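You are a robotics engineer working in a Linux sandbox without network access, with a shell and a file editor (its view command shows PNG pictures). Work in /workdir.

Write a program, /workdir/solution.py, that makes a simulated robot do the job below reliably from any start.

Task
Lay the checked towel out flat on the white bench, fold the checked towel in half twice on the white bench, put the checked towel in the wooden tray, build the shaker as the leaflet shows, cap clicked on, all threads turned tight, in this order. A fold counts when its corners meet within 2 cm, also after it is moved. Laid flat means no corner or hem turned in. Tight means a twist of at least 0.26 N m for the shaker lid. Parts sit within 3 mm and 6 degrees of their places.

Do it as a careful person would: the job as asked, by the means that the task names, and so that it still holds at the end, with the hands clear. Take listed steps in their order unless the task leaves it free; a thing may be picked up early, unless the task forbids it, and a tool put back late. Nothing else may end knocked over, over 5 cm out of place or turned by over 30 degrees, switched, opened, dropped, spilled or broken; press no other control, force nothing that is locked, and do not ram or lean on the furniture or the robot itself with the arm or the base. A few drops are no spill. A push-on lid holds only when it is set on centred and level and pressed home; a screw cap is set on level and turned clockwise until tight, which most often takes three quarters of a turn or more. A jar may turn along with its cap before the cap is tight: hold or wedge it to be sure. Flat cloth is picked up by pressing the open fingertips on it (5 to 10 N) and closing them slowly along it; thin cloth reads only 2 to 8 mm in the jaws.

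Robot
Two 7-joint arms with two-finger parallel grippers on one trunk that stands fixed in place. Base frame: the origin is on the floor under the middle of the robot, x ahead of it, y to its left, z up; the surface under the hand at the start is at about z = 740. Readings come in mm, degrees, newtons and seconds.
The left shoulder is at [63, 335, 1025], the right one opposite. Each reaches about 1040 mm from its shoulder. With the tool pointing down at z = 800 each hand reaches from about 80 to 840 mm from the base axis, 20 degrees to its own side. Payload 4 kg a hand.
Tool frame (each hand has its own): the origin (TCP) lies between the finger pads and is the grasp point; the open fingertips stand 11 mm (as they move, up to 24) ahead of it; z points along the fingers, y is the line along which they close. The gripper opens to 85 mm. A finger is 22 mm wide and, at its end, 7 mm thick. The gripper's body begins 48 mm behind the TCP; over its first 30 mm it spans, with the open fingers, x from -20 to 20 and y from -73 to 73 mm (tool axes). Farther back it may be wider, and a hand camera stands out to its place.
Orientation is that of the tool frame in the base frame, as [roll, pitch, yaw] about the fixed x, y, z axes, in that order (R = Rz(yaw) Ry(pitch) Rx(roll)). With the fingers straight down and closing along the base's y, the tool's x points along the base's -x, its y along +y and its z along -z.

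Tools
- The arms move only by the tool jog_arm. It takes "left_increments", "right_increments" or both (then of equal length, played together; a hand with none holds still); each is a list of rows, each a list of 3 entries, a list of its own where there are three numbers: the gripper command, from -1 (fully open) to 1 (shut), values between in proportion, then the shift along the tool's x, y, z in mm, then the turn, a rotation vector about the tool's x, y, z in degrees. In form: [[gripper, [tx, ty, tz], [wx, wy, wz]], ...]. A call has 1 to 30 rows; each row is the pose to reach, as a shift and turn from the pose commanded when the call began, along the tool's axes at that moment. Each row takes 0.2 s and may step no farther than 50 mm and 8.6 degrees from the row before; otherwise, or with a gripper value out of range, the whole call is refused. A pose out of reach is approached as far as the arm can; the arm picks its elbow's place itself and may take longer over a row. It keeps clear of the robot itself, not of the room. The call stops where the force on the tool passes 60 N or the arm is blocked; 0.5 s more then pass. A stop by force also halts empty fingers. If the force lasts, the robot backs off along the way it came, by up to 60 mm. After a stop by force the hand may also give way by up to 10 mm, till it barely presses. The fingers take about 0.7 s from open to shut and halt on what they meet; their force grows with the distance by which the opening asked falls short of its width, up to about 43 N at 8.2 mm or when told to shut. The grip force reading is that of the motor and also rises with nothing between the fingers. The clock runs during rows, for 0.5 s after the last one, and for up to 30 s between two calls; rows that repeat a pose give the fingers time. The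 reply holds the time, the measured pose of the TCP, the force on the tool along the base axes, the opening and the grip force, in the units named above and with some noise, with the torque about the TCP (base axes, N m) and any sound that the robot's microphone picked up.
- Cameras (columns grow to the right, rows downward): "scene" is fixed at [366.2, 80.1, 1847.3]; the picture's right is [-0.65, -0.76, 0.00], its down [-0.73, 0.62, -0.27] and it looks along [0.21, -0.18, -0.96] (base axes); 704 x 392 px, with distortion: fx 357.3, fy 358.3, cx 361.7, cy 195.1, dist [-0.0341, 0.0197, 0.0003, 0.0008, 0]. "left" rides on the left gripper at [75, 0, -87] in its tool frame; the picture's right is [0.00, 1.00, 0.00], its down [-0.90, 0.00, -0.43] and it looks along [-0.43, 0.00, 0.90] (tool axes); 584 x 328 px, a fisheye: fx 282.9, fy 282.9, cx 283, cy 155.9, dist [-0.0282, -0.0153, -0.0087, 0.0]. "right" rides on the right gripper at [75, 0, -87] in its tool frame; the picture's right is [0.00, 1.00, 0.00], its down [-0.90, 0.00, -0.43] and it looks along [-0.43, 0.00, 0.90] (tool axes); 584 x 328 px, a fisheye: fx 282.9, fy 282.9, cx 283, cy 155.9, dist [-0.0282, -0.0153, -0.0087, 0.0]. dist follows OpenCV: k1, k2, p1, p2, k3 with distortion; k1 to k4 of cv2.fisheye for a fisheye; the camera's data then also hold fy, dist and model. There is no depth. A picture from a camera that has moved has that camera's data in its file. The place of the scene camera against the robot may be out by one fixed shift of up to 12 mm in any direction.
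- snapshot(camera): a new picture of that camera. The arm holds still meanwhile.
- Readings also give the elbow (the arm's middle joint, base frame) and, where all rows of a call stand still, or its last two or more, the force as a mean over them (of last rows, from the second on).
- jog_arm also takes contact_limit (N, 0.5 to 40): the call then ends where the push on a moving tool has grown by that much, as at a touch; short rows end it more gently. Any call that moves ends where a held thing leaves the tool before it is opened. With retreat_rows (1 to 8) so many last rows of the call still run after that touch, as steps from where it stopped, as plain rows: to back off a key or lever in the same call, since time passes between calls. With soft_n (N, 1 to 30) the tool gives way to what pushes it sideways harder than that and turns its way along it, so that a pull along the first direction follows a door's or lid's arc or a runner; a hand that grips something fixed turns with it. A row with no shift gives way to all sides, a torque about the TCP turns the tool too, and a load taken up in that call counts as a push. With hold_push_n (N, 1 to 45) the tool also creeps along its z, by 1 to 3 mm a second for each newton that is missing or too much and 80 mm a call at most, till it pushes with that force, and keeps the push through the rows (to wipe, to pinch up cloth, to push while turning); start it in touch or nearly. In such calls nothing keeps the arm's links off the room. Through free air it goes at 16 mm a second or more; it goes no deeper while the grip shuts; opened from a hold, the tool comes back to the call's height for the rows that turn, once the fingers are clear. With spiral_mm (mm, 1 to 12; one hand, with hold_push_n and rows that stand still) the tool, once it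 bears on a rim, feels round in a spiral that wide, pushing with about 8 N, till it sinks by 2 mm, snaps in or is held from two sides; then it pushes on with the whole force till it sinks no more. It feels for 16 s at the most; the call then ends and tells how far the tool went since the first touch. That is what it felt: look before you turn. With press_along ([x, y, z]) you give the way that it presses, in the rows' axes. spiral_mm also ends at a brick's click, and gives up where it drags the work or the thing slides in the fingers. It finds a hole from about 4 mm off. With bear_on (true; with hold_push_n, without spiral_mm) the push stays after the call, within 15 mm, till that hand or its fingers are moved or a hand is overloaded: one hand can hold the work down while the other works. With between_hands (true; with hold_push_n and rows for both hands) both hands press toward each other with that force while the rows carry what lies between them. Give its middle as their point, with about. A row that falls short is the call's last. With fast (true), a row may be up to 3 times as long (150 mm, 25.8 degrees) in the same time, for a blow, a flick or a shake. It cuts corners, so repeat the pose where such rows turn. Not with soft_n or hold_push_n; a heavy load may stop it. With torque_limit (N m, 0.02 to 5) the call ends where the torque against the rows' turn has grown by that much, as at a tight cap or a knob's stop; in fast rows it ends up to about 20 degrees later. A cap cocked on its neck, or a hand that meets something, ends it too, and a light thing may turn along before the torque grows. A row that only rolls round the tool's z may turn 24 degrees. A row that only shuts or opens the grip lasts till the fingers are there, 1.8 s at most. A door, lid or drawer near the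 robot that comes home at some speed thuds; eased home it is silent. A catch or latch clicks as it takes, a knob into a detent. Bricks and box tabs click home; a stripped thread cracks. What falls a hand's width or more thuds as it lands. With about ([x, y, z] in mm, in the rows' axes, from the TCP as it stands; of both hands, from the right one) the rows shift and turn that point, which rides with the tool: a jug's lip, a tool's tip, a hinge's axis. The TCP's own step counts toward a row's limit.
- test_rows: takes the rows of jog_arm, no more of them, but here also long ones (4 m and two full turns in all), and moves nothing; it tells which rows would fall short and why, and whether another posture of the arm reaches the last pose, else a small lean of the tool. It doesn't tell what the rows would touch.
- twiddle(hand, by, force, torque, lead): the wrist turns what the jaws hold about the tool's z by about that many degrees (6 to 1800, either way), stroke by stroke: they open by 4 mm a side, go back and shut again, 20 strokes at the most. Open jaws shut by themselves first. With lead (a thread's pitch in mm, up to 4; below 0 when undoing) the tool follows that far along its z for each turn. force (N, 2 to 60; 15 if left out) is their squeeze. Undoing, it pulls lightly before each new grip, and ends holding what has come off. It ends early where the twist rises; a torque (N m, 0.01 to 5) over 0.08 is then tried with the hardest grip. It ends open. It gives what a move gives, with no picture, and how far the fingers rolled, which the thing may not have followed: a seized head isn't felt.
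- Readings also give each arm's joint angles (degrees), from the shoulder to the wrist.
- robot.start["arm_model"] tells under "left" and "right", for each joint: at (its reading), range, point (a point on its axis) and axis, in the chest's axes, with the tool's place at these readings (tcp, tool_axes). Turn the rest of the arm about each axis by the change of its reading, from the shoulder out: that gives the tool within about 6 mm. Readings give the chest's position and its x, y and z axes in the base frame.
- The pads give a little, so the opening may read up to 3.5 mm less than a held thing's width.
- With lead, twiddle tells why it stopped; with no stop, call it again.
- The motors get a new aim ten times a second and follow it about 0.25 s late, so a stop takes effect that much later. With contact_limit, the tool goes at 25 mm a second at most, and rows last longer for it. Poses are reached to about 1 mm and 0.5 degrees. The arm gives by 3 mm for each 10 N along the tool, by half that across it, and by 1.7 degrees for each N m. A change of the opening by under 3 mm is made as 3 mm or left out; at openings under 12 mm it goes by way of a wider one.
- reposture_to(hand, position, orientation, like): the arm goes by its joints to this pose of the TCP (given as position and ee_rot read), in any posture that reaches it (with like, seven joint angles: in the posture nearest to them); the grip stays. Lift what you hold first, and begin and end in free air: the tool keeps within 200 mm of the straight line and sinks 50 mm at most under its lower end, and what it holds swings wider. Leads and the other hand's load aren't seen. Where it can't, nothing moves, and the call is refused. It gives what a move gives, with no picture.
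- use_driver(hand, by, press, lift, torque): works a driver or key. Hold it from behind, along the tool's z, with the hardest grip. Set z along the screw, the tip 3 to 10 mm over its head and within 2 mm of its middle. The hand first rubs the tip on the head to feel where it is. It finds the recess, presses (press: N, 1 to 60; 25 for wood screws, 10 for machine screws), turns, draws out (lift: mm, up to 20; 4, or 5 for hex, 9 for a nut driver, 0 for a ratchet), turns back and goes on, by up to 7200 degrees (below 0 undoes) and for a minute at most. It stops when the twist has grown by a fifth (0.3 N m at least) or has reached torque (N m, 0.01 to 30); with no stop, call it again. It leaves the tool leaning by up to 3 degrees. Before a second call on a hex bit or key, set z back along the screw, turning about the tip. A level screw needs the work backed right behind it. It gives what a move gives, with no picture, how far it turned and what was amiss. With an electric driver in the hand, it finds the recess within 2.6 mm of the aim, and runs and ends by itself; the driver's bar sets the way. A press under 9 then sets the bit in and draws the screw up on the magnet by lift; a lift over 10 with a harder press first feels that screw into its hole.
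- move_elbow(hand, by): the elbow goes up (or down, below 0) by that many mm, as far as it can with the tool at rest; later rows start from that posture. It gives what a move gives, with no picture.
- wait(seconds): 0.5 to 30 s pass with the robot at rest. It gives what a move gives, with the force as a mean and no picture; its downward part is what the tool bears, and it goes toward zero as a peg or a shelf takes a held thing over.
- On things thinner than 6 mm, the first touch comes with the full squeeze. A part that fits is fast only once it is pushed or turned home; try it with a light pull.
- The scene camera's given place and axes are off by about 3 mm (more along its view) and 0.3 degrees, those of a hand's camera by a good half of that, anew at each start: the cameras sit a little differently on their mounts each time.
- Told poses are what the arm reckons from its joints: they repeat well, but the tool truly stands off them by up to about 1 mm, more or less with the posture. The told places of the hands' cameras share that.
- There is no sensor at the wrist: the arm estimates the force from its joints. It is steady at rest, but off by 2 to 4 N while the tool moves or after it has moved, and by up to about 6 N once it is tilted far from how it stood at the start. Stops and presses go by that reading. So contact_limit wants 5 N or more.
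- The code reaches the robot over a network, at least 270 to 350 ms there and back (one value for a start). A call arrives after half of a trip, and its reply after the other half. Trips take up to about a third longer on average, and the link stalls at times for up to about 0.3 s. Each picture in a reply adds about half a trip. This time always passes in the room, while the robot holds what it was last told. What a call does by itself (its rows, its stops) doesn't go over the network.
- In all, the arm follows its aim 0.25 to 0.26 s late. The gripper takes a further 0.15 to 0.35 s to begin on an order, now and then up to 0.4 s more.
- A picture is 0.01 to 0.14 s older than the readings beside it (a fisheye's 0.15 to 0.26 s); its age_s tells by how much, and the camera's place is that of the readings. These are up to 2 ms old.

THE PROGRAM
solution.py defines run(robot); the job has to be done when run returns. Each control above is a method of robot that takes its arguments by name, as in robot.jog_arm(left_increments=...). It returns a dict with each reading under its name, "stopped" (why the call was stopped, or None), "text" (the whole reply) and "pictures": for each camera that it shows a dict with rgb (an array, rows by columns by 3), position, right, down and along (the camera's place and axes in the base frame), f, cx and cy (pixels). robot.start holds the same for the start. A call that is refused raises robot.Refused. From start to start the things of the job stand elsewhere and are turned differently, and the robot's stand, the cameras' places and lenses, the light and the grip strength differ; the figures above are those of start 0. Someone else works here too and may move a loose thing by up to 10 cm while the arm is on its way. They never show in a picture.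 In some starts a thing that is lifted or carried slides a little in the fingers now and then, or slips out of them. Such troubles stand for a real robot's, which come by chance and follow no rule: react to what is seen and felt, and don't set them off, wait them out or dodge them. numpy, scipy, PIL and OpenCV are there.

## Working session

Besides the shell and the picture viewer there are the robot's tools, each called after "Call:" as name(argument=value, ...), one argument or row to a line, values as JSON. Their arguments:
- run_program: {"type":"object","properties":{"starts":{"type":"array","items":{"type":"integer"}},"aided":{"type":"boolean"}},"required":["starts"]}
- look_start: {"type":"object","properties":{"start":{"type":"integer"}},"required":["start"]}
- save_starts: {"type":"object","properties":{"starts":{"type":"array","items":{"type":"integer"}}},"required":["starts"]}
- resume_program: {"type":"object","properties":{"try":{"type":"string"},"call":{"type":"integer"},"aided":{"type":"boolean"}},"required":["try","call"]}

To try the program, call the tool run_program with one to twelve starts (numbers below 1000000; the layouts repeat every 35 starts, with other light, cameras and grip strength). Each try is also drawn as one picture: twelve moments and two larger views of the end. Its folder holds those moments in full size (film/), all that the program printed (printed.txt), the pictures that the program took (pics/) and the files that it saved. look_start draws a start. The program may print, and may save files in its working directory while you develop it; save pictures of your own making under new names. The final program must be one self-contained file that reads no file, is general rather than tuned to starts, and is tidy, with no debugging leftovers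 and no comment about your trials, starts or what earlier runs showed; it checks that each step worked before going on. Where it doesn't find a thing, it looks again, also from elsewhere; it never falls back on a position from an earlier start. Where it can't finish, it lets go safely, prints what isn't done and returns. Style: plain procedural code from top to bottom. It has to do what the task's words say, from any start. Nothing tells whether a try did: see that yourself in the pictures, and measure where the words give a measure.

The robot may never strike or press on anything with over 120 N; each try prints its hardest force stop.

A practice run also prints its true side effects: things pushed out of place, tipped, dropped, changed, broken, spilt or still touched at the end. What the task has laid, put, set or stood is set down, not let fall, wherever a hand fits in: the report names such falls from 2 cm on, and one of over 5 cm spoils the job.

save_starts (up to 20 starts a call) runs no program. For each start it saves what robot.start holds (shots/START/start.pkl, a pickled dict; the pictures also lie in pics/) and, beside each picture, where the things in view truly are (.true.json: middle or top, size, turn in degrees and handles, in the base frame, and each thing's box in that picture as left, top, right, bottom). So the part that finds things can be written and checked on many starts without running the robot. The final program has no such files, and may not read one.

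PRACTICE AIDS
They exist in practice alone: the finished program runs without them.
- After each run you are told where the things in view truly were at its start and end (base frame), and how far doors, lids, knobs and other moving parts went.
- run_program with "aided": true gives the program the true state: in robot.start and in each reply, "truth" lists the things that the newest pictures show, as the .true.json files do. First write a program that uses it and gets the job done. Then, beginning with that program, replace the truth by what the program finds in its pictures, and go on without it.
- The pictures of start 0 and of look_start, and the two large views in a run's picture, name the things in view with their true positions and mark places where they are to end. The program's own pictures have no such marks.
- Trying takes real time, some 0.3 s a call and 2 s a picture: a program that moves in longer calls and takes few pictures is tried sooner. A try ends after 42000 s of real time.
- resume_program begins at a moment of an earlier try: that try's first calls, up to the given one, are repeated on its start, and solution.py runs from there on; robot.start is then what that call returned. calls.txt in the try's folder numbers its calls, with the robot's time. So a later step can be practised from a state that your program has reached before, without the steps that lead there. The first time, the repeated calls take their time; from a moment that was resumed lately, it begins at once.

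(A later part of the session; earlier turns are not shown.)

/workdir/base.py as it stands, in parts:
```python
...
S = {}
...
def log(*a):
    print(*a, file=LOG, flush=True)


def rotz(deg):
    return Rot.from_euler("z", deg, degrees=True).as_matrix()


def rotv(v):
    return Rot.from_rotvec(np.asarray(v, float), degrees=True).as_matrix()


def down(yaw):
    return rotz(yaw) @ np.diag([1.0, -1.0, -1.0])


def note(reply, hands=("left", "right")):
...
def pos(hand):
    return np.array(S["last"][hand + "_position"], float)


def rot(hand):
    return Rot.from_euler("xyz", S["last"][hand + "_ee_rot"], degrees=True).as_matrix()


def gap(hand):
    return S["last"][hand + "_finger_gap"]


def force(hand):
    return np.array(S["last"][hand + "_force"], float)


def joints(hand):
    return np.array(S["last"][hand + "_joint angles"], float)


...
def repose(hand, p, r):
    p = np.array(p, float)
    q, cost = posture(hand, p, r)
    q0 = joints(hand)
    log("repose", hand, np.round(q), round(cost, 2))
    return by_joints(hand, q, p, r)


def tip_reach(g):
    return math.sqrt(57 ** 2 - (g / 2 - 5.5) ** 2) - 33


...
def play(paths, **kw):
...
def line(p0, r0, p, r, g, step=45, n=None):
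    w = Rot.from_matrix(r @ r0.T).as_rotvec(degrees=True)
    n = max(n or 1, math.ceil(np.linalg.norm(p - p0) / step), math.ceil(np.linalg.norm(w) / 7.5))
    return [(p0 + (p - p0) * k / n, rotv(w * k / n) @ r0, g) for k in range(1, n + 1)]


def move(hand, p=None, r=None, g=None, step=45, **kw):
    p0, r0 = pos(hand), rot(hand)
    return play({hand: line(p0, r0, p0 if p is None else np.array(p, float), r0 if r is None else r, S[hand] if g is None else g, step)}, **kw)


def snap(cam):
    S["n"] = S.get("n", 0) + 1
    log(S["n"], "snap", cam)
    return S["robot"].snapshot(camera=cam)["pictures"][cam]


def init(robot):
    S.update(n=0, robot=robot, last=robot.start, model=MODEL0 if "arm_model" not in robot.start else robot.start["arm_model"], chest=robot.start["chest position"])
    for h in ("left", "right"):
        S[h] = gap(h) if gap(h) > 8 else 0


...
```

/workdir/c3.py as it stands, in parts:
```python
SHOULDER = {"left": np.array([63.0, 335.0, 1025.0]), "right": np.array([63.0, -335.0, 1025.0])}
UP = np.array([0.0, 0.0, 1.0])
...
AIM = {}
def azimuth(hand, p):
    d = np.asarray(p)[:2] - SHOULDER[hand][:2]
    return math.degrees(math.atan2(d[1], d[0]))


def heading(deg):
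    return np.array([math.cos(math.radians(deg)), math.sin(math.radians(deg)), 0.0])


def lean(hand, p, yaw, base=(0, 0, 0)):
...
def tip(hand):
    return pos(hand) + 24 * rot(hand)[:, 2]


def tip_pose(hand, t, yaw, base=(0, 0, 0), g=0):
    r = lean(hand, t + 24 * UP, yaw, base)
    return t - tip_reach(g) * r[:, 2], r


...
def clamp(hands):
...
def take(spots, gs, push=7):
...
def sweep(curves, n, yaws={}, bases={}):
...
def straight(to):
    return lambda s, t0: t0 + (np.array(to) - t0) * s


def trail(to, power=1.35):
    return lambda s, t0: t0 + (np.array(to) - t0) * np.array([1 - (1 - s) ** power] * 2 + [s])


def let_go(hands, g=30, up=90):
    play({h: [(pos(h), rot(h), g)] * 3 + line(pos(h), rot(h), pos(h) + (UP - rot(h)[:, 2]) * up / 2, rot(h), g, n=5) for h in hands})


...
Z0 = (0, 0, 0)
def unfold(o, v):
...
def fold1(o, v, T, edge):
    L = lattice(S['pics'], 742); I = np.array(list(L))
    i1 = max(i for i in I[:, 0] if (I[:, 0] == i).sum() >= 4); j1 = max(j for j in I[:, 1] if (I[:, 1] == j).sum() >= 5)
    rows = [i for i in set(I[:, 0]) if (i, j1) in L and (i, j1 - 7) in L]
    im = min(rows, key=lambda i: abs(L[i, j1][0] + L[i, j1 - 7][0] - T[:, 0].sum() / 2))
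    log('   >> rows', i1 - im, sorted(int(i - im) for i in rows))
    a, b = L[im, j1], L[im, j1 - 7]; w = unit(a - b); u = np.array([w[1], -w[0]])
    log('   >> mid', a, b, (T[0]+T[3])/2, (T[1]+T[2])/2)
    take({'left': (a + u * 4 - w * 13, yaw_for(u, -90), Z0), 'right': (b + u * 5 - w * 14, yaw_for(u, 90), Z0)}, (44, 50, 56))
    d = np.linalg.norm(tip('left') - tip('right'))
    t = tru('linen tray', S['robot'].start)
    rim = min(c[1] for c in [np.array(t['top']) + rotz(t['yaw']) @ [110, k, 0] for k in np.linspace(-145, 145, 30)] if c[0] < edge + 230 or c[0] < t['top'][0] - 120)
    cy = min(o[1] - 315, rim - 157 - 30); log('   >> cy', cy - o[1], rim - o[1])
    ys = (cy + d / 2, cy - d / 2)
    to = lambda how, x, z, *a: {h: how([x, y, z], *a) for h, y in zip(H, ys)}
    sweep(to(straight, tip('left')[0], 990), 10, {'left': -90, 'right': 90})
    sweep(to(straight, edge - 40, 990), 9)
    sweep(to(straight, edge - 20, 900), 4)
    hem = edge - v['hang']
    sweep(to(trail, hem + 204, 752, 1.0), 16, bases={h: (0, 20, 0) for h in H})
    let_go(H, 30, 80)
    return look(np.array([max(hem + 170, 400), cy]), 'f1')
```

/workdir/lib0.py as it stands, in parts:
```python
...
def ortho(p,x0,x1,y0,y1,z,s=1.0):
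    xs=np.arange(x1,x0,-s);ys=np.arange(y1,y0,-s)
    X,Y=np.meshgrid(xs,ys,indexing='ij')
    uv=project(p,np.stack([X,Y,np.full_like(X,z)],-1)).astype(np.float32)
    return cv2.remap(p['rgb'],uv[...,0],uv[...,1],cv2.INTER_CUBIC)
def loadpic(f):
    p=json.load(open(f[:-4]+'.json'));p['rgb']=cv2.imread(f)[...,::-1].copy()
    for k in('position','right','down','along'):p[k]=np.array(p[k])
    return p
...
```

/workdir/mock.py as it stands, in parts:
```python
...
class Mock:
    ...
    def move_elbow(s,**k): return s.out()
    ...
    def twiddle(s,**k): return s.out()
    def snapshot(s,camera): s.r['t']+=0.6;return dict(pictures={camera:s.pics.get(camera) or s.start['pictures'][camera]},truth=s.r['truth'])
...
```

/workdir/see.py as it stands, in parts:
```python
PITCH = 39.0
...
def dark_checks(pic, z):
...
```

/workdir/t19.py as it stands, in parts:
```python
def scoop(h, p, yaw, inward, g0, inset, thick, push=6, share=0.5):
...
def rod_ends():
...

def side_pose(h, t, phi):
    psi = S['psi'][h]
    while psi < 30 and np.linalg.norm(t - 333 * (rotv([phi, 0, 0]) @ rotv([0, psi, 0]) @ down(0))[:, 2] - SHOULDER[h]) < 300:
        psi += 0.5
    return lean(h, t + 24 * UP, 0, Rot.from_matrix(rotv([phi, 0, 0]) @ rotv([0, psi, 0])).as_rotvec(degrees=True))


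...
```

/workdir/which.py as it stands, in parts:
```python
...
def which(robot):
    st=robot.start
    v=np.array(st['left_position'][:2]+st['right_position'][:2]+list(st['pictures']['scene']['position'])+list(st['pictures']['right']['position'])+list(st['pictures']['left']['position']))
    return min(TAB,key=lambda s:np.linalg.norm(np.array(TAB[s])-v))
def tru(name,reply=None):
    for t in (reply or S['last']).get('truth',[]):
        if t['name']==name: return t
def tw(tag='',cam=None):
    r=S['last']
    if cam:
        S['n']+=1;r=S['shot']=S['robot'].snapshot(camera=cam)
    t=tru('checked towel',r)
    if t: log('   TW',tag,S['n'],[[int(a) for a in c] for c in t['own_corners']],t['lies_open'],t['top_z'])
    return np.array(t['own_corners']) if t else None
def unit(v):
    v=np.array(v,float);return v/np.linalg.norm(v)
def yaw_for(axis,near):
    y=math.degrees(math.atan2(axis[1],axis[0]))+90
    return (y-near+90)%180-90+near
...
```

View /tmp/m.png

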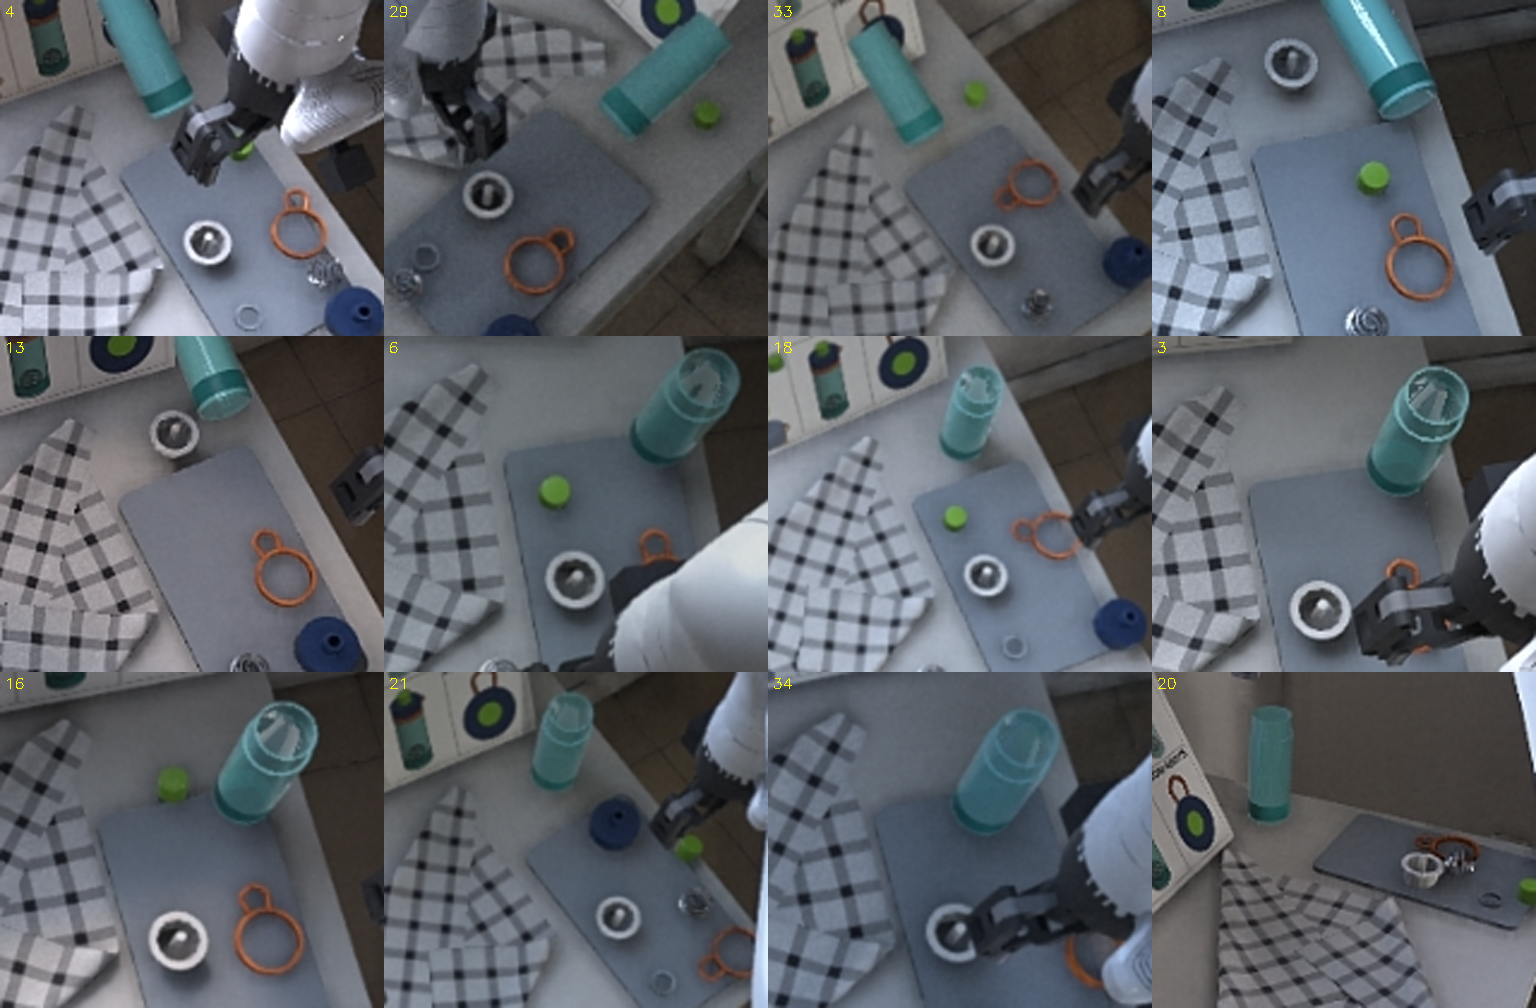

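```bash
cd /workdir
python - <<'E'
s=open('t19.py').read()
head=s[:s.index('def side_pose')]
open('t20.py','w').write(head+'''def end_check(pic, guess, u, w, side):
    dots = [p for p in dark_checks(pic, 744) if np.linalg.norm(p - guess) < 125]
    paired = [p for p in dots if any(abs(np.linalg.norm(p - q) - PITCH) < 6 and (p - q) @ u * side > 30 for q in dots)]
    paired = [p for p in paired if np.linalg.norm(p - guess) < 75]
    if not paired: return None
    p = max(paired, key=lambda p: p @ (u * side - w))
    q = min(dots, key=lambda q: np.linalg.norm(p - q - u * side * PITCH))
    return p, unit(p - q) * side


def side_pose(h, t, phi):
    return lean(h, t + 24 * UP, 0, Rot.from_matrix(rotv([phi, 0, 0]) @ rotv([0, S['psi'], 0])).as_rotvec(degrees=True))


def by_finger(t, r, g, side):
    return t - r[:, 2] * tip_reach(g) + side * r[:, 1] * g / 2, r, g


def under_grip(h, p, inward, r, b, room, g0, out=16):
    side = np.sign(r[:2, 1] @ inward)
    slope = r[:2, 2] @ inward / -r[2, 2]
    along = (r[:2, 2] - inward * (r[:2, 2] @ inward)) / -r[2, 2]
    at = lambda s, z, g: by_finger(np.r_[p + inward * s + along * (748 - z), z], r, g, side)
    s1 = min(b * slope / math.hypot(1, slope), room)
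    z0 = 741 - 0.38 * min(room + 3, 28) - s1 / slope if room else 746
    first = at(-out, z0 - 4 if room else z0, g0)
    move(h, first[0] + [0, 0, 790 - z0], r, g0)
    path = line(pos(h), rot(h), *first, n=4) + [first] + line(first[0], r, *at(s1, z0, g0), n=3)
    if room: path += [at(min(s1 + (b - s1) * k * k, room), z0 + (747 - z0) * k, g0) for k in (0.25, 0.5, 0.75, 1, 1)]
    z = 747 if room else 746
    if b > room: path += [at(room + (b - room) * k, z, g0) for k in (0.25, 0.5, 0.75, 1, 1)]
    play({h: path})
    tw('under', h)
    play({h: [at(b, z, g) for g in (*np.linspace(g0, 13, 6)[1:], 13)] + [at(b, z, 0)] * 3})
    if S['last'][h + '_finger_force'] < 19: clamp([h])
    log('   NIP corner', gap(h), S["last"][h + "_finger_force"])


def carry(knots, n):
    paths = {}
    for h, curve in knots.items():
        t0 = tip(h)
        fix = Rot.from_matrix(rot(h) @ side_pose(h, t0, curve(0, t0)[1]).T).as_rotvec(degrees=True)
        paths[h] = []
        for s in np.arange(1, n + 1) / n:
            t, phi = curve(s, t0)
            r = rotv(fix * (1 - s)) @ side_pose(h, t, phi)
            paths[h].append((t - 24 * r[:, 2], r, 0))
    play(paths)


def press(h, p, phi, n, via=785, keep=False):
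    at = lambda q: (q - 24 * side_pose(h, q, phi)[:, 2], side_pose(h, q, phi), 0)
    top, low = at(np.r_[p, via]), at(np.r_[p, 755])
    play({h: [(pos(h) + UP * max(0, via - tip(h)[2]), rot(h), S[h]), top, top] + line(*top[:2], *low, n=2) + [low] * 2})
    play({h: [(pos(h), rot(h), 0)] * 5}, hold_push_n=float(np.clip(n + force(h)[2], 4, 30)), press_along=[float(a) for a in -rot(h)[2]], **({'bear_on': True} if keep else {}))
    log('   >> pressed at', tip(h))


def fold2(o, v, T, edge):
    A, B, C, D = T
    RL, RR, w = rod_ends(); u = np.array([w[1], -w[0]])
    yl = max(A[1], D[1]); nr = (B + C) / 2; bite = v['bite']
    dx = v['hem2'] + 28
    dy = min(S['rim'] - 200, o[1] - 345) - nr[1] - 20
    S['psi'] = 0
    while np.linalg.norm(np.array([edge - 15 + dx, nr[1] + dy + 40, 750]) - 333 * (rotv([v['lean'], 0, 0]) @ rotv([0, S['psi'], 0]) @ down(0))[:, 2] - SHOULDER['right']) < 290:
        S['psi'] += 1
    log('   >> psi', S['psi'], 'dy', dy)
    q = np.r_[RL + [0, 10], 880]
    repose('left', q, lean('left', q, 0))
    g0, inset, thick, share = v['sc']
    for k in range(3):
        if scoop('left', RL - u * 12 + w * 4 * k, yaw_for(-w, 0), -w, g0 + 6 * k, inset + 6 * k, thick, 7, share): break
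        let_go(['left'], g0, 40)
    else: raise RuntimeError('no scoop')
    t = tip('left') + 6 * UP; r = side_pose('left', t, -10); move('left', t - 24 * r[:, 2], r, 0)
    T = tw('f2 scooped', 'left')[:, :2]; yl = max(T[0, 1], T[3, 1])
    q = np.array([max(edge + 10, 300), yl - 130, 900])
    repose('right', q, side_pose('right', q, -28))
    under_grip('right', np.array([edge - 15, yl]), np.array([0, -1.]), side_pose('right', np.array([edge, yl, 740]), -28), bite, 99, 70)
    T = tw('c shut', 'right')[:, :2]
    if min(gap('left'), gap('right')) < 0.5: raise RuntimeError('no grip')
    inl = {'right': bite, 'left': v['inl']}
    inx = {'right': tip('right')[0] - (T[0, 0] + T[3, 0]) / 2, 'left': -12}
    log('   >> in', inx, tip('right'), tip('left'))
    inx['right'] = 13
    go = lambda d, a, b: (lambda s, t0: (t0 + np.array(d) * [s, s, min(1, 3 * s)], a + (b - a) * s))
    slack = {h: [yl, RL[1]][h == 'left'] - inl[h] - tip(h)[1] for h in H}
    carry({'right': go([dx, slack['right'], 14], -28, -28), 'left': go([dx, slack['left'], 10], -10, -15)}, 6)
    carry({'right': go([0, dy, 18], -28, -28), 'left': go([0, dy, 18], -15, -20)}, 9)
    tw('f2 dragged', 'right'); snap('left')
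    corner = {'right': nr + [dx, dy], 'left': RR + [dx, dy]}
    ends = {h: np.r_[corner[h] + u * inx[h] + w * inl[h], 751 if h == 'right' else v['zl']] for h in H}
    starts = {h: tip(h) for h in H}
    def arc(h, a, b):
        p0, p1 = (-28, v['lean']) if h == 'right' else (-20, v['leanl'])
        def at(k):
            to, m = ends[h], (ends[h] + starts[h]) / 2
            return m + (m - to) * math.cos(math.pi * k) + UP * v['h'] * (m[1] - to[1]) * math.sin(math.pi * k)
        return lambda s, t0: (at(a + (b - a) * s) + (t0 - at(a)) * (1 - s), p0 + (p1 - p0) * (a + (b - a) * s))
    for a, b, n in ((0, 0.55, 11), (0.55, 0.8, 6)):
        carry({h: arc(h, a, b) for h in H}, n)
        T = tw('f2 arc', 'right')[:, :2]; near = S['shot']['pictures']['right']; far = snap('left')
        nr2 = T[2]
        f = end_check(far, corner['left'] + w * 32, u, w, 1); g = end_check(near, corner['right'] + w * 32 + u * 22, u, w, -1)
        log('   >> base', 'true near moved', nr2 - corner['right'], 'seen', g and g[0] - u * 22 - w * 32 - nr2, 'far moved', f and f[0] + u * 3 - w * 32 - corner['left'])
        corner = {'right': nr2, 'left': f[0] + u * 3 - w * 32 if f else corner['left'] + nr2 - corner['right']}
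        ends = {h: np.r_[corner[h] + u * inx[h] + w * (inl[h] - v['over'][h == 'left']), ends[h][2]] for h in H}
    carry({h: arc(h, 0.8, 1) for h in H}, 7)
    tw('f2 laid', 'right'); snap('left')
    t, r = tip('left'), rot('left')
    g1 = 28
    play({'left': [by_finger(t + UP * max(0, -g * r[2, 1]), r, g, 1) for g in (13, 13, 20, g1, g1, g1)]})
    p = pos('left')
    play({'left': [(p + [0, -v['wipe'] * k / 4, 3], r, g1) for k in (1, 2, 3, 4, 4)] + [(p + [0, -v['wipe'], z], r, g1) for z in (20, 45)]})
    tw('f2 far free', 'left')
    e = unit(corner['left'] - corner['right']); n = np.array([-e[1], e[0]]); c0 = corner['right']
    for a in v['press']:
        press('left', c0 + e * a + n * 140, -15, 14)
    if v['press']: tw('f2 pressed', 'right')
    if v['pin']: press('left', c0 + e * 22 + n * (bite + 45), -30, 9, keep=True)
    else: move('left', pos('left') + [0, 40, 60])
    tw('f2 pinned', 'right')
    t, r = tip('right'), rot('right')
    play({'right': [by_finger(t - UP * 1, r, g, -1) for g in (13, 13, 18, 18, 18)] + [by_finger(t + [0, -6 * k, v['up'] * k - 1], r, 18, -1) for k in range(1, 8)] + [by_finger(t + [0, -42, z], r, 18, -1) for z in (50, 80)]})
    tw('f2 open', 'right')
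    move('left', pos('left') + [0, 0, 50], step=15)
    c = c0 + e * 113 + n * 78
    q = np.r_[c + [-60, 190], 930]
    repose('left', q, lean('left', q, -90 if v['how'] != 'spine' else 0, (-15, 0, 0)))
    q = np.r_[c + [20, -10], 930]
    move('right', q, lean('right', q, 0), 70)
    T = tw('f2', 'right')
    return T[:, :2], c0, e, n


def stow(o, v, T, c0, e, n, edge):
    t = tru('linen tray', S['robot'].start)
    tc = np.array(t['top'][:2]); a = heading(t['yaw'] + 90)[:2]
    S['psi'] = 0
    if v['how'] == 'spine':
        sp = c0 + e * 118 + n * 157
        press('right', sp - n * v['back'], 25, 12, keep=True)
        under_grip('left', sp, -n, side_pose('left', np.r_[sp, 750], -v['L']), v['b'], 0, 54, 16)
        tw('t pinched', 'left')
        move('right', pos('right') + [0, 0, 30], step=15); move('right', pos('right') + [0, -150, 150])
        d = np.array([-a[1], a[0]]); end = tc + d * (82 - v['b']); t0 = tip('left')[:2]
        AIM['left'] = (0, (-v['L'], 0, 0))
        def bez(s, _):
            k = np.linalg.norm(end - t0) / 3
            q = (1 - s) ** 3 * t0 + 3 * s * (1 - s) ** 2 * (t0 + [0, k * 0.5]) + 3 * s * s * (1 - s) * (end - d * k * 1.8) + s ** 3 * end
            return np.r_[q, 750 + 62 * min(1, s * 6, (1 - s) * 5 + 0.12)]
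        sweep({'left': bez}, 24, {'left': t['yaw'] + 90}, {'left': (-15, 0, 0)})
        way = d
    else:
        hem = T[:, 0].min()
        if v['how'] == 'push':
            p = c0 + e * 226 + n * 78
            dist = hem - (edge - 26)
            at = lambda x, z: (*tip_pose('right', np.array([x, p[1], z]), 0, Z0, 70), 70)
            play({'right': [at(p[0] + 28, 800), at(p[0] + 28, 770), at(p[0] + 28, 750), at(p[0] + 28, 742), at(p[0] + 28, 742)] + [at(x, 742) for x in np.linspace(p[0] + 28, p[0] + 11 - dist, 12)] + [at(p[0] + 11 - dist, 742), at(p[0] + 18 - dist, 750), at(p[0] + 18 - dist, 790)]})
            T = tw('t pushed', 'right')[:, :2]
            hem = T[:, 0].min()
        y = T[:, 1].mean() + v['gy']
        room = edge - hem - 3
        log('   >> room', room)
        if room < 3: raise RuntimeError('no overhang')
        if v['back']: press('right', np.array([hem + v['back'], y - 15]), 20, 10, keep=True)
        else: move('right', pos('right') + [30, -150, 100])
        r = rotv([0, -v['L'], 0]) @ down(-90)
        move('left', np.array([edge + 10, y + 60, 880]), r, 80)
        under_grip('left', np.array([hem, y]), np.array([1., 0]), r, v['b'], room, 80, 8)
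        tw('t pinched', 'left')
        if v['back']: move('right', pos('right') + [0, 0, 30], step=15); move('right', pos('right') + [30, -190, 150])
        AIM['left'] = (-90, (0, -v['L'], 0))
        t0 = tip('left')
        sweep({'left': trail([t0[0] + 170, t0[1], 1005], 0.8)}, 14, bases={'left': Z0})
        way = -a if tc[0] > 520 else a
        sweep({'left': straight(np.r_[tc - way * 112, 1005])}, 14, {'left': t['yaw']})
        tw('t hang', 'scene')
        sweep({'left': straight(np.r_[tc - way * 112, 975])}, 3)
        sweep({'left': trail(np.r_[tc + way * (113 - v['b']), 757], 1.3)}, 18, bases={'left': (0, 15 * way[0], 0)})
    tw('t laid', 'left')
    t, r = tip('left'), rot('left')
    side = np.sign(r[:2, 1] @ way)
    play({'left': [by_finger(t + np.r_[way, 0] * min(10, g * 0.5), r, g, -side) for g in (13, 13, 20, 26, 26)] + [by_finger(t + np.r_[way * (10 + 3 * k), 9 * k], r, 26, -side) for k in range(1, 7)]})
    q = np.r_[tc + [0, 40], 990]
    move('left', q, lean('left', q, -90), 85)
    tw('stowed', 'left')


def towel(robot):
    S1 = (44, 34, 2, 0.5)
    V = lambda bite, h, lean, over, wipe, press, pin, up, how, hem2, back, L, b, gy: dict(hem=(20, 46), un=0, hang=28, sc=S1, inl=22, zl=758, leanl=15, bite=bite, h=h, lean=lean, over=over, wipe=wipe, press=press, pin=pin, up=up, how=how, hem2=hem2, back=back, L=L, b=b, gy=gy)
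    P0, P1, P3 = (), (205,), (205, 120, 35)
    v = {0: V(27, 0.75, 40, (0, 4), 14, P0, 1, 1, 'push', 15, 75, 33, 22, 78), 9: V(27, 0.75, 40, (0, 4), 14, P3, 1, 1, 'push', 15, 0, 33, 22, 55), 24: V(27, 0.75, 40, (0, 4), 0, P1, 1, 4, 'push', 15, 75, 30, 22, 55),
         1: V(27, 0.65, 40, (0, 4), 14, P3, 1, 4, 'push', 15, 0, 33, 24, 78), 12: V(27, 0.75, 30, (0, 4), 0, P0, 0, 4, 'edge', -12, 75, 33, 22, 78), 7: V(27, 0.65, 40, (0, 4), 14, P3, 1, 1, 'edge', -12, 75, 38, 24, 55),
         27: V(27, 0.85, 40, (0, 4), 14, P1, 1, 1, 'edge', -16, 75, 33, 22, 55), 14: V(27, 0.75, 40, (0, 4), 0, P3, 0, 4, 'edge', -12, 65, 33, 24, 78), 2: V(27, 0.75, 40, (0, 4), 14, P3, 1, 1, 'push', 15, 75, 33, 22, 78),
         20: V(27, 0.75, 40, (0, 4), 14, P3, 1, 1, 'spine', 30, 75, 35, 26, 0), 11: V(27, 0.65, 40, (0, 4), 14, P0, 1, 1, 'spine', 20, 75, 28, 26, 0), 17: V(27, 0.75, 40, (0, 4), 0, P1, 1, 4, 'spine', 30, 80, 35, 34, 0)}[which(robot)]
    o = np.array(tru('white bench')['top'][:2])
    T, edge = unfold(o, v)
    T = fold1(o, v, T, edge)
    stow(o, v, *fold2(o, v, T, edge), edge)


def main(robot):
    towel(robot) if which(robot) in (0, 9, 24, 1, 12, 7, 27, 14, 2, 20, 11, 17) else shaker_only(robot)
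''')
s=open('c3.py').read()
s=s.replace("cy = min(o[1] - 315, rim - 157 - 30);","S['rim'] = rim; cy = min(o[1] - 315, rim - 157 - 30);")
open('c3.py','w').write(s)
E
cat > sh.py <<'E'
PART = {'wire mixing ball': (38, 38, 60, 6), 'strainer': (9, 39, 24, 22), 'carry ring': (60, 8, 80, 1), 'shaker lid': (60, 38, 80, 5), 'spout cap': (27, 20, 48, 6)}


def where(name, cam='right'):
    S['n'] += 1
    S['shot'] = S['robot'].snapshot(camera=cam)
    t = tru(name, S['shot'])
    seen = t is not None
    t = t or S.setdefault('known', {}).get(name) or tru(name, S['robot'].start)
    S.setdefault('known', {}).update({k['name']: k for k in S['shot']['truth']})
    log('   AT', S['n'], name, t['centre'], t['tilt'], t['yaw'], t['foot_top_z'], seen)
    return t


def fly(h, p, r, g=None):
    p = np.array(p, float)
    if Rot.from_matrix(r @ rot(h).T).magnitude() > 0.9: repose(h, p, r)
    if g is not None or np.linalg.norm(p - pos(h)) > 5: move(h, p, r, g)


def jaws(h, g):
    play({h: [(pos(h), rot(h), g)]})


def sink(h, z, limit=6, step=2.5):
    move(h, np.r_[pos(h)[:2], z], step=step, contact_limit=limit)


def survey(o):
    fly('right', np.r_[o + [-190, -540], 1010], down(0), 85); where('shaker lid')
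    p = np.r_[o + [-60, -580], 1010]
    fly('right', p, lean('right', p, 0, (0, -20, 0))); return where('shaker bottle')


def fetch(name, c, yaw, z=930):
    size, tall, g, low = PART[name]
    p = np.r_[c[:2], z]
    fly('right', p, lean('right', p - [0, 0, 160], yaw), g)
    t = where(name); c = np.array(t['centre'][:2])
    if name == 'carry ring':
        loop = heading(t['yaw'] + 90)[:2]; c = c - 13.5 * loop; yaw = (t['yaw'] + 90 + 90) % 180 - 90
        yaw -= float(np.clip(yaw, -25, 25))
    foot = t['foot_top_z'][0] if t['tilt'] < 5 else 746
    p = np.r_[c, foot + low + tip_reach(size)]
    r = lean('right', p, yaw)
    p -= (r[:, 2] + UP) * 10
    fly('right', np.r_[p[:2], max(pos('right')[2] - 40, 860)], r) if name == 'carry ring' else None
    play({'right': line(pos('right'), rot('right'), p + 45 * UP, r, g) + line(p + 45 * UP, r, p, r, g, n=3) + [(p, r, g)]})
    jaws('right', 0)
    log('   GOT', name, gap('right'), pos('right') - p, force('right'))
    return p - np.r_[c, foot], r


def bring(to, z, r, top=960):
    p0 = pos('right'); p1 = np.r_[p0[:2], top]; p2 = np.r_[to, top]
    play({'right': line(p0, rot('right'), p1, r, 0, 35) + line(p1, r, p2, r, 0, 35) + line(p2, r, np.r_[to, z], r, 0, 25) + [(np.r_[to, z], r, 0)]})
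    if gap('right') < 3: raise RuntimeError('slipped')


def stage(name, off, r, at, yaw):
    bring(at + off[:2], 740 + off[2] + 14, r, 850 if at[0] > 0 and S.get('low') else 930)
    sink('right', 740 + off[2] - 6)
    jaws('right', PART[name][2])
    return fetch(name, at, yaw, 880)


def stand_bottle(o, W, t):
    for k in range(3):
        c = np.array(t['centre'])
        if t['tilt'] < 20: break
        m = np.array([math.sin(math.radians(t['tilt'])), 0, math.cos(math.radians(t['tilt']))])
        az = (t['yaw'] + 90 + 90) % 180 - 90
        m = rotz(az) @ m
        p = c + m * 12
        over = np.r_[p[:2] - [20, 0], 950]
        fly('right', over, lean('right', over, az, (0, -12, 0)), 85); where('shaker bottle')
        want = t['tilt'] - 58
        for b in np.arange(want, -40, -1):
            r = rotz(az) @ rotv([0, b, 0]) @ down(0)
            if np.linalg.norm(p - 309.5 * r[:, 2] - SHOULDER['right']) < 716: break
        alpha = t['tilt'] - b
        log('   >> alpha', alpha, 'lean', b, 'az', az)
        p = p - r[:, 2] * 2
        move('right', p - r[:, 2] * 70, r); move('right', p, r, step=15); jaws('right', 0)
        move('right', p + [-25, 0, 90], step=20)
        if alpha < 76:
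            r1 = rotv([0, -alpha, 0]) @ down(0); r1 = rotz(-10) @ r1
            z = 740 + 87
        else:
            r1 = rotv([0, 90 - alpha, 0]) @ down(0); z = 740 + 31
        at = np.array([max(W[0] + 60, 560), W[1]]) if alpha < 76 else np.array([min(W[0], 520), W[1] - 20])
        move('right', np.r_[at, 890], r1, step=30); snap('right')
        move('right', np.r_[at, z + 16], step=20); sink('right', z - 10)
        jaws('right', 85)
        move('right', pos('right') - rot('right')[:, 2] * 60 + 10 * UP, step=20)
        move('right', np.r_[pos('right')[:2], 1000]); move('right', np.r_[at + [10, 0], 1000], down(0))
        t = where('shaker bottle')
    fly('right', np.r_[c[:2], 990], lean('right', np.r_[c[:2], 860], 0), 85)
    t = where('shaker bottle'); c = np.array(t['centre'][:2])
    move('right', np.r_[c, 925]); move('right', np.r_[c, 858], step=15); jaws('right', 0)
    off = pos('right')[2] - t['foot_top_z'][0]
    bring(W, 740 + off + 12, down(0), 915); sink('right', 740 + off - 6)
    jaws('right', 85)
    move('right', np.r_[W, 990], step=35)


def shaker(o):
    W = np.array([min(o[0] - 100, 580), o[1] - 320])
    a = -85
    r = rotv(heading(a - 90) * 60) @ down(a + 180)
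    repose('left', np.r_[W + [0, 190], 930], r)
    stand_bottle(o, W, survey(o))
    where('shaker bottle')
    p = np.r_[W - heading(a)[:2] * 6, 803]
    move('left', p - r[:, 2] * 80, r, 85); move('left', p, r, step=15); jaws('left', 0); snap('left')
    W = np.array(where('shaker bottle')['centre'][:2])
    at = W + [-50, -115]
    known = lambda name: np.array((S['known'].get(name) or tru(name, S['robot'].start))['centre'])
    def away(name):
        jaws('right', PART[name][2] - 8); move('right', np.r_[W, 990], step=30); where(name)
    name = 'wire mixing ball'
    off, r = fetch(name, known(name), 0)
    bring(W + off[:2], 892 + tip_reach(38), r, 940); snap('right'); away(name)
    name = 'strainer'
    off, r = fetch(name, known(name), 0)
    bring(W + off[:2], 896 + off[2], r, 910 + off[2]); snap('right'); sink('right', 864 + off[2]); log('   SEAT', name, pos('right')[2] - off[2]); away(name)
    name = 'carry ring'
    off, r = fetch(name, known(name), 0)
    bring(W + off[:2], 900 + off[2], r, 925 + off[2]); snap('right'); sink('right', 858 + off[2]); log('   SEAT', name, pos('right')[2] - off[2])
    if pos('right')[2] - off[2] > 880:
        play({'right': [(pos('right'), rot('right'), 0)] * 3}, hold_push_n=10, spiral_mm=5); log('   SEAT', name, pos('right')[2] - off[2]); sink('right', 858 + off[2]); log('   SEAT', name, pos('right')[2] - off[2])
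    snap('right'); away(name)
    name = 'shaker lid'
    off, r = stage(name, *fetch(name, known(name), 0), at, 0)
    bring(W + off[:2], 900 + off[2], r, 918 + off[2]); snap('right'); sink('right', 872 + off[2]); log('   SEAT', name, pos('right')[2] - off[2])
    if pos('right')[2] - off[2] > 885:
        play({'right': [(pos('right'), rot('right'), 0)] * 3}, hold_push_n=10, spiral_mm=5); log('   SEAT', name, pos('right')[2] - off[2])
    where(name)
    for k in range(3):
        note(S['robot'].twiddle(hand='right', by=1080, force=20, torque=0.42, lead=S['lead']), ['right', 'left'])
        where(name)
        if S['last']['stopped']: break
    S['right'] = 76; move('right', np.r_[W, 990], step=30); where(name)
    name = 'spout cap'
    off, r = stage(name, *fetch(name, known(name), 0), at, 0)
    bring(W + off[:2], 920 + off[2], r, 935 + off[2]); snap('right'); sink('right', 894 + off[2]); log('   SEAT', name, pos('right')[2] - off[2])
    play({'right': [(pos('right'), rot('right'), 0)] * 5}, hold_push_n=40, spiral_mm=5); log('   SEAT', name, pos('right')[2] - off[2])
    where(name); away(name)
    jaws('left', 85); move('left', pos('left') - rot('left')[:, 2] * 110); snap('left')


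def shaker_only(robot):
    o = np.array(tru('white bench')['top'][:2]); S['lead'] = (3, 4)[which(robot) % 2]
    if joints("right")[1] < 0 or S["last"]["right_elbow"][1] < -450:
        note(S["robot"].move_elbow(hand="right", by=120), ["right"])
    repose('right', [450, -400, 1050], down(0))
    take({'left': (o + [-130, -300], -60, Z0)}, (58, 64))
    tc = np.array(tru('linen tray', robot.start)['top'][:2])
    sweep({'left': straight(np.r_[o + [-130, -300], 1120])}, 9)
    sweep({'left': straight(np.r_[tc + [0, 60], 1120])}, 9)
    sweep({'left': straight(np.r_[tc + [0, 40], 830])}, 8)
    let_go(['left'], 50, 140)
    shaker(o)
E
cat base.py which.py see.py c3.py t20.py sh.py > solution.py; mkdir -p /tmp/w; for p in "024_start0 0" "024_start9 9" "024_start20 20" "024_start7 7" "024_start2 2"; do set -- $p; echo == $p; python mock.py runs/$1 $2 2>&1 | tail -8; done
```

```text
== 024_start0 0
ok t 208
== 024_start9 9
  reach? left [ 432. -280.  828.] 33.6 [ 61.  79.  19.   5. -16. 100. -60.] fold2 towel
ok t 221
== 024_start20 20
  reach? left [ 410. -290.  827.] 34.1 [ 59.  79.  20.   5. -24. 100. -59.] fold2 towel
ok t 218
== 024_start7 7
  reach? left [ 507. -243.  827.] 30.7 [ 55.  79.  18.   5. -12.  97. -54.] fold2 towel
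ok t 228
== 024_start2 2
  reach? left [577. -66. 852.] 30.6 [ 33.  78.  19.   5. -30. 112.  56.] let_go fold1
ok t 233
```

```bash
cd /workdir; python - <<'E'
s=open('t20.py').read()
s=s.replace("[(p + [0, -v['wipe'], z], r, g1) for z in (20, 45)]","[(p + [0, z * 0.4 - v['wipe'], z], r, g1) for z in (20, 45)]")
open('t20.py','w').write(s)
from lib0 import *
p=loadpic('runs/011_start24/pics/071_right.png')
im=ortho(p,400,540,-520,-380,756,0.25)[...,::-1].copy()
for q in ((467,-454),np.array([467,-454])-13.5*np.array([-0.22,-0.97])): cv2.circle(im,(int((-380-q[1])*4),int((540-q[0])*4)),120,(0,255,0),1)
cv2.imwrite('/tmp/m.png',im)
E
cat base.py which.py see.py c3.py t20.py sh.py > solution.py; cat > /tmp/ms.py <<'E'
import sys;sys.path.insert(0,'/workdir')
from mock import *
os.chdir('/tmp/w');sp=importlib.util.spec_from_file_location('m','/workdir/solution.py');m=importlib.util.module_from_spec(sp);sp.loader.exec_module(m)
for st in map(int,sys.argv[1:]):
    R=Mock(st,m);R.r['truth']=R.start['truth']=[t for t in R.r['truth'] if t['name']!='shaker leaflet']
    m.S.clear();m.init(R);m.main(R);print(st,'ok',round(R.r['t']))
E
python /tmp/ms.py 3 8 29 30 33 2>&1 | cut -c1-150 | tail -40
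```

```text
  reach? right [ 789. -308.  914.] 111.0 [  3.  72.  35.   5. -34. 102.  -0.] jaws away
  reach? right [ 789. -308.  990.] 489.3 [  4.  67.  60.   5. -59. 106.   0.] move away
  reach? right [ 789. -308.  942.] 205.8 [  4.  70.  45.   5. -44. 103.   0.] bring shaker
  reach? right [ 789. -308.  910.] 99.5 [  3.  73.  33.   5. -32. 101.  -0.] move sink
  reach? right [ 789. -308.  910.] 99.5 [  3.  73.  33.   5. -32. 101.  -0.] jaws away
  reach? right [ 789. -308.  990.] 489.3 [  4.  67.  60.   5. -59. 106.   0.] move away
  reach? right [ 789. -308.  919.] 125.5 [  3.  72.  37.   5. -36. 102.  -0.] bring shaker
  reach? right [ 789. -308.  877.] 38.5 [  2.  75.  21.   5. -20.  99.  -1.] move sink
  reach? right [ 789. -308.  877.] 38.5 [  2.  75.  21.   5. -20.  99.  -1.] jaws away
  reach? right [ 789. -308.  990.] 489.3 [  4.  67.  60.   5. -59. 106.   0.] move away
  reach? right [ 789. -308.  923.] 137.8 [  3.  72.  38.   5. -37. 102.  -0.] bring shaker
  reach? right [ 789. -308.  895.] 67.4 [  3.  74.  28.   5. -27. 100.  -0.] move sink
  reach? right [ 789. -308.  990.] 489.3 [  4.  67.  60.   5. -59. 106.   0.] move shaker
  reach? right [ 811. -362.  930.] 58.4 [ -1.  71.  26.   5. -25.  97.   4.] move fly
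  reach? right [ 789. -308.  990.] 48.2 [  3.  66.  23.   5. -22. 102.  -1.] move away
29 ok 263
30 ok 189
  reach? right [ 791. -436.  990.] 150.1 [ -7.  66.  40.   5. -39. 102.  10.] move fly
  reach? right [ 791. -436.  925.] 4.4 [-8. 71.  7.  5. -7. 98.  9.] move stand_bottle
  reach? right [ 791. -436.  914.] 217.5 [ -6.  72.  46.   5. -45. 101.  10.] bring shaker
  reach? right [ 791. -436.  914.] 217.5 [ -6.  72.  46.   5. -45. 101.  10.] jaws away
  reach? right [ 791. -436.  990.] 688.1 [ -6.  67.  66.   5. -64. 105.  10.] move away
  reach? right [ 791. -436.  942.] 343.3 [ -6.  70.  54.   5. -53. 103.  10.] bring shaker
  reach? right [ 791. -436.  910.] 201.5 [ -7.  73.  44.   5. -44. 101.  10.] move sink
  reach? right [ 791. -436.  910.] 201.5 [ -7.  73.  44.   5. -44. 101.  10.] jaws away
  reach? right [ 791. -436.  990.] 688.1 [ -6.  67.  66.   5. -64. 105.  10.] move away
  reach? right [ 791. -436.  919.] 238.0 [ -6.  72.  47.   5. -46. 101.  72.] bring shaker
  reach? right [ 791. -436.  877.] 109.7 [ -7.  75.  34.   5. -34.  99.  72.] move sink
  reach? right [ 791. -436.  877.] 109.7 [ -7.  75.  34.   5. -34.  99.  72.] jaws away
  reach? right [ 791. -436.  990.] 689.1 [ -6.  67.  66.   5. -64. 105.  72.] move away
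  reach? right [ 791. -436.  923.] 254.1 [ -6.  72.  48.   5. -47. 102.  10.] bring shaker
  reach? right [ 791. -436.  895.] 154.8 [ -7.  74.  40.   5. -39. 100.  10.] move sink
  reach? right [ 791. -436.  990.] 688.1 [ -6.  67.  66.   5. -64. 105.  10.] move shaker
  reach? right [ 744. -534.  930.] 27.9 [-16.  71.  18.   5. -17. 103.  18.] move fly
  reach? right [ 791. -436.  949.] 385.3 [ -6.  70.  56.   5. -55. 103.  10.] bring shaker
  reach? right [ 791. -436.  923.] 253.9 [ -6.  72.  48.   5. -47. 102.  10.] move sink
  reach? right [ 791. -436.  923.] 253.9 [ -6.  72.  48.   5. -47. 102.  10.] shaker shaker_only
  reach? right [ 791. -436.  923.] 253.9 [ -6.  72.  48.   5. -47. 102.  10.] jaws away
  reach? right [ 791. -436.  990.] 688.1 [ -6.  67.  66.   5. -64. 105.  10.] move away
33 ok 268
```

View /tmp/m.png

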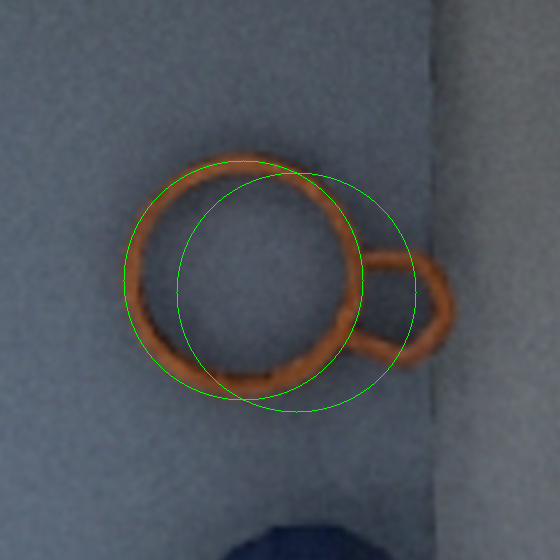

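```bash
cd /workdir; python - <<'E'
s=open('sh.py').read()
s=s.replace("lean('right', p - [0, 0, 160], yaw), g)","lean('right', p, yaw), g)").replace("r = lean('right', p, yaw)\n    p -=","r = lean('right', p + 60 * UP, yaw)\n    p -=")
s=s.replace("p1 = np.r_[p0[:2], top]; p2","p1 = np.r_[p0[:2], top]\n    while np.linalg.norm(p1 - 309.5 * r[:, 2] - SHOULDER['right']) > 720: p1 -= 5 * heading(azimuth('right', p1))\n    p2")
s=s.replace("lean('right', np.r_[c[:2], 860], 0), 85)","lean('right', np.r_[c[:2], 990], 0), 85)").replace("move('right', np.r_[c, 925]);","move('right', np.r_[c, 925], down(0));")
open('sh.py','w').write(s)
E
cat base.py which.py see.py c3.py t20.py sh.py > solution.py; python /tmp/ms.py 3 30 2>&1 | cut -c1-150 | tail
```

```text
3 ok 188
30 ok 189
```

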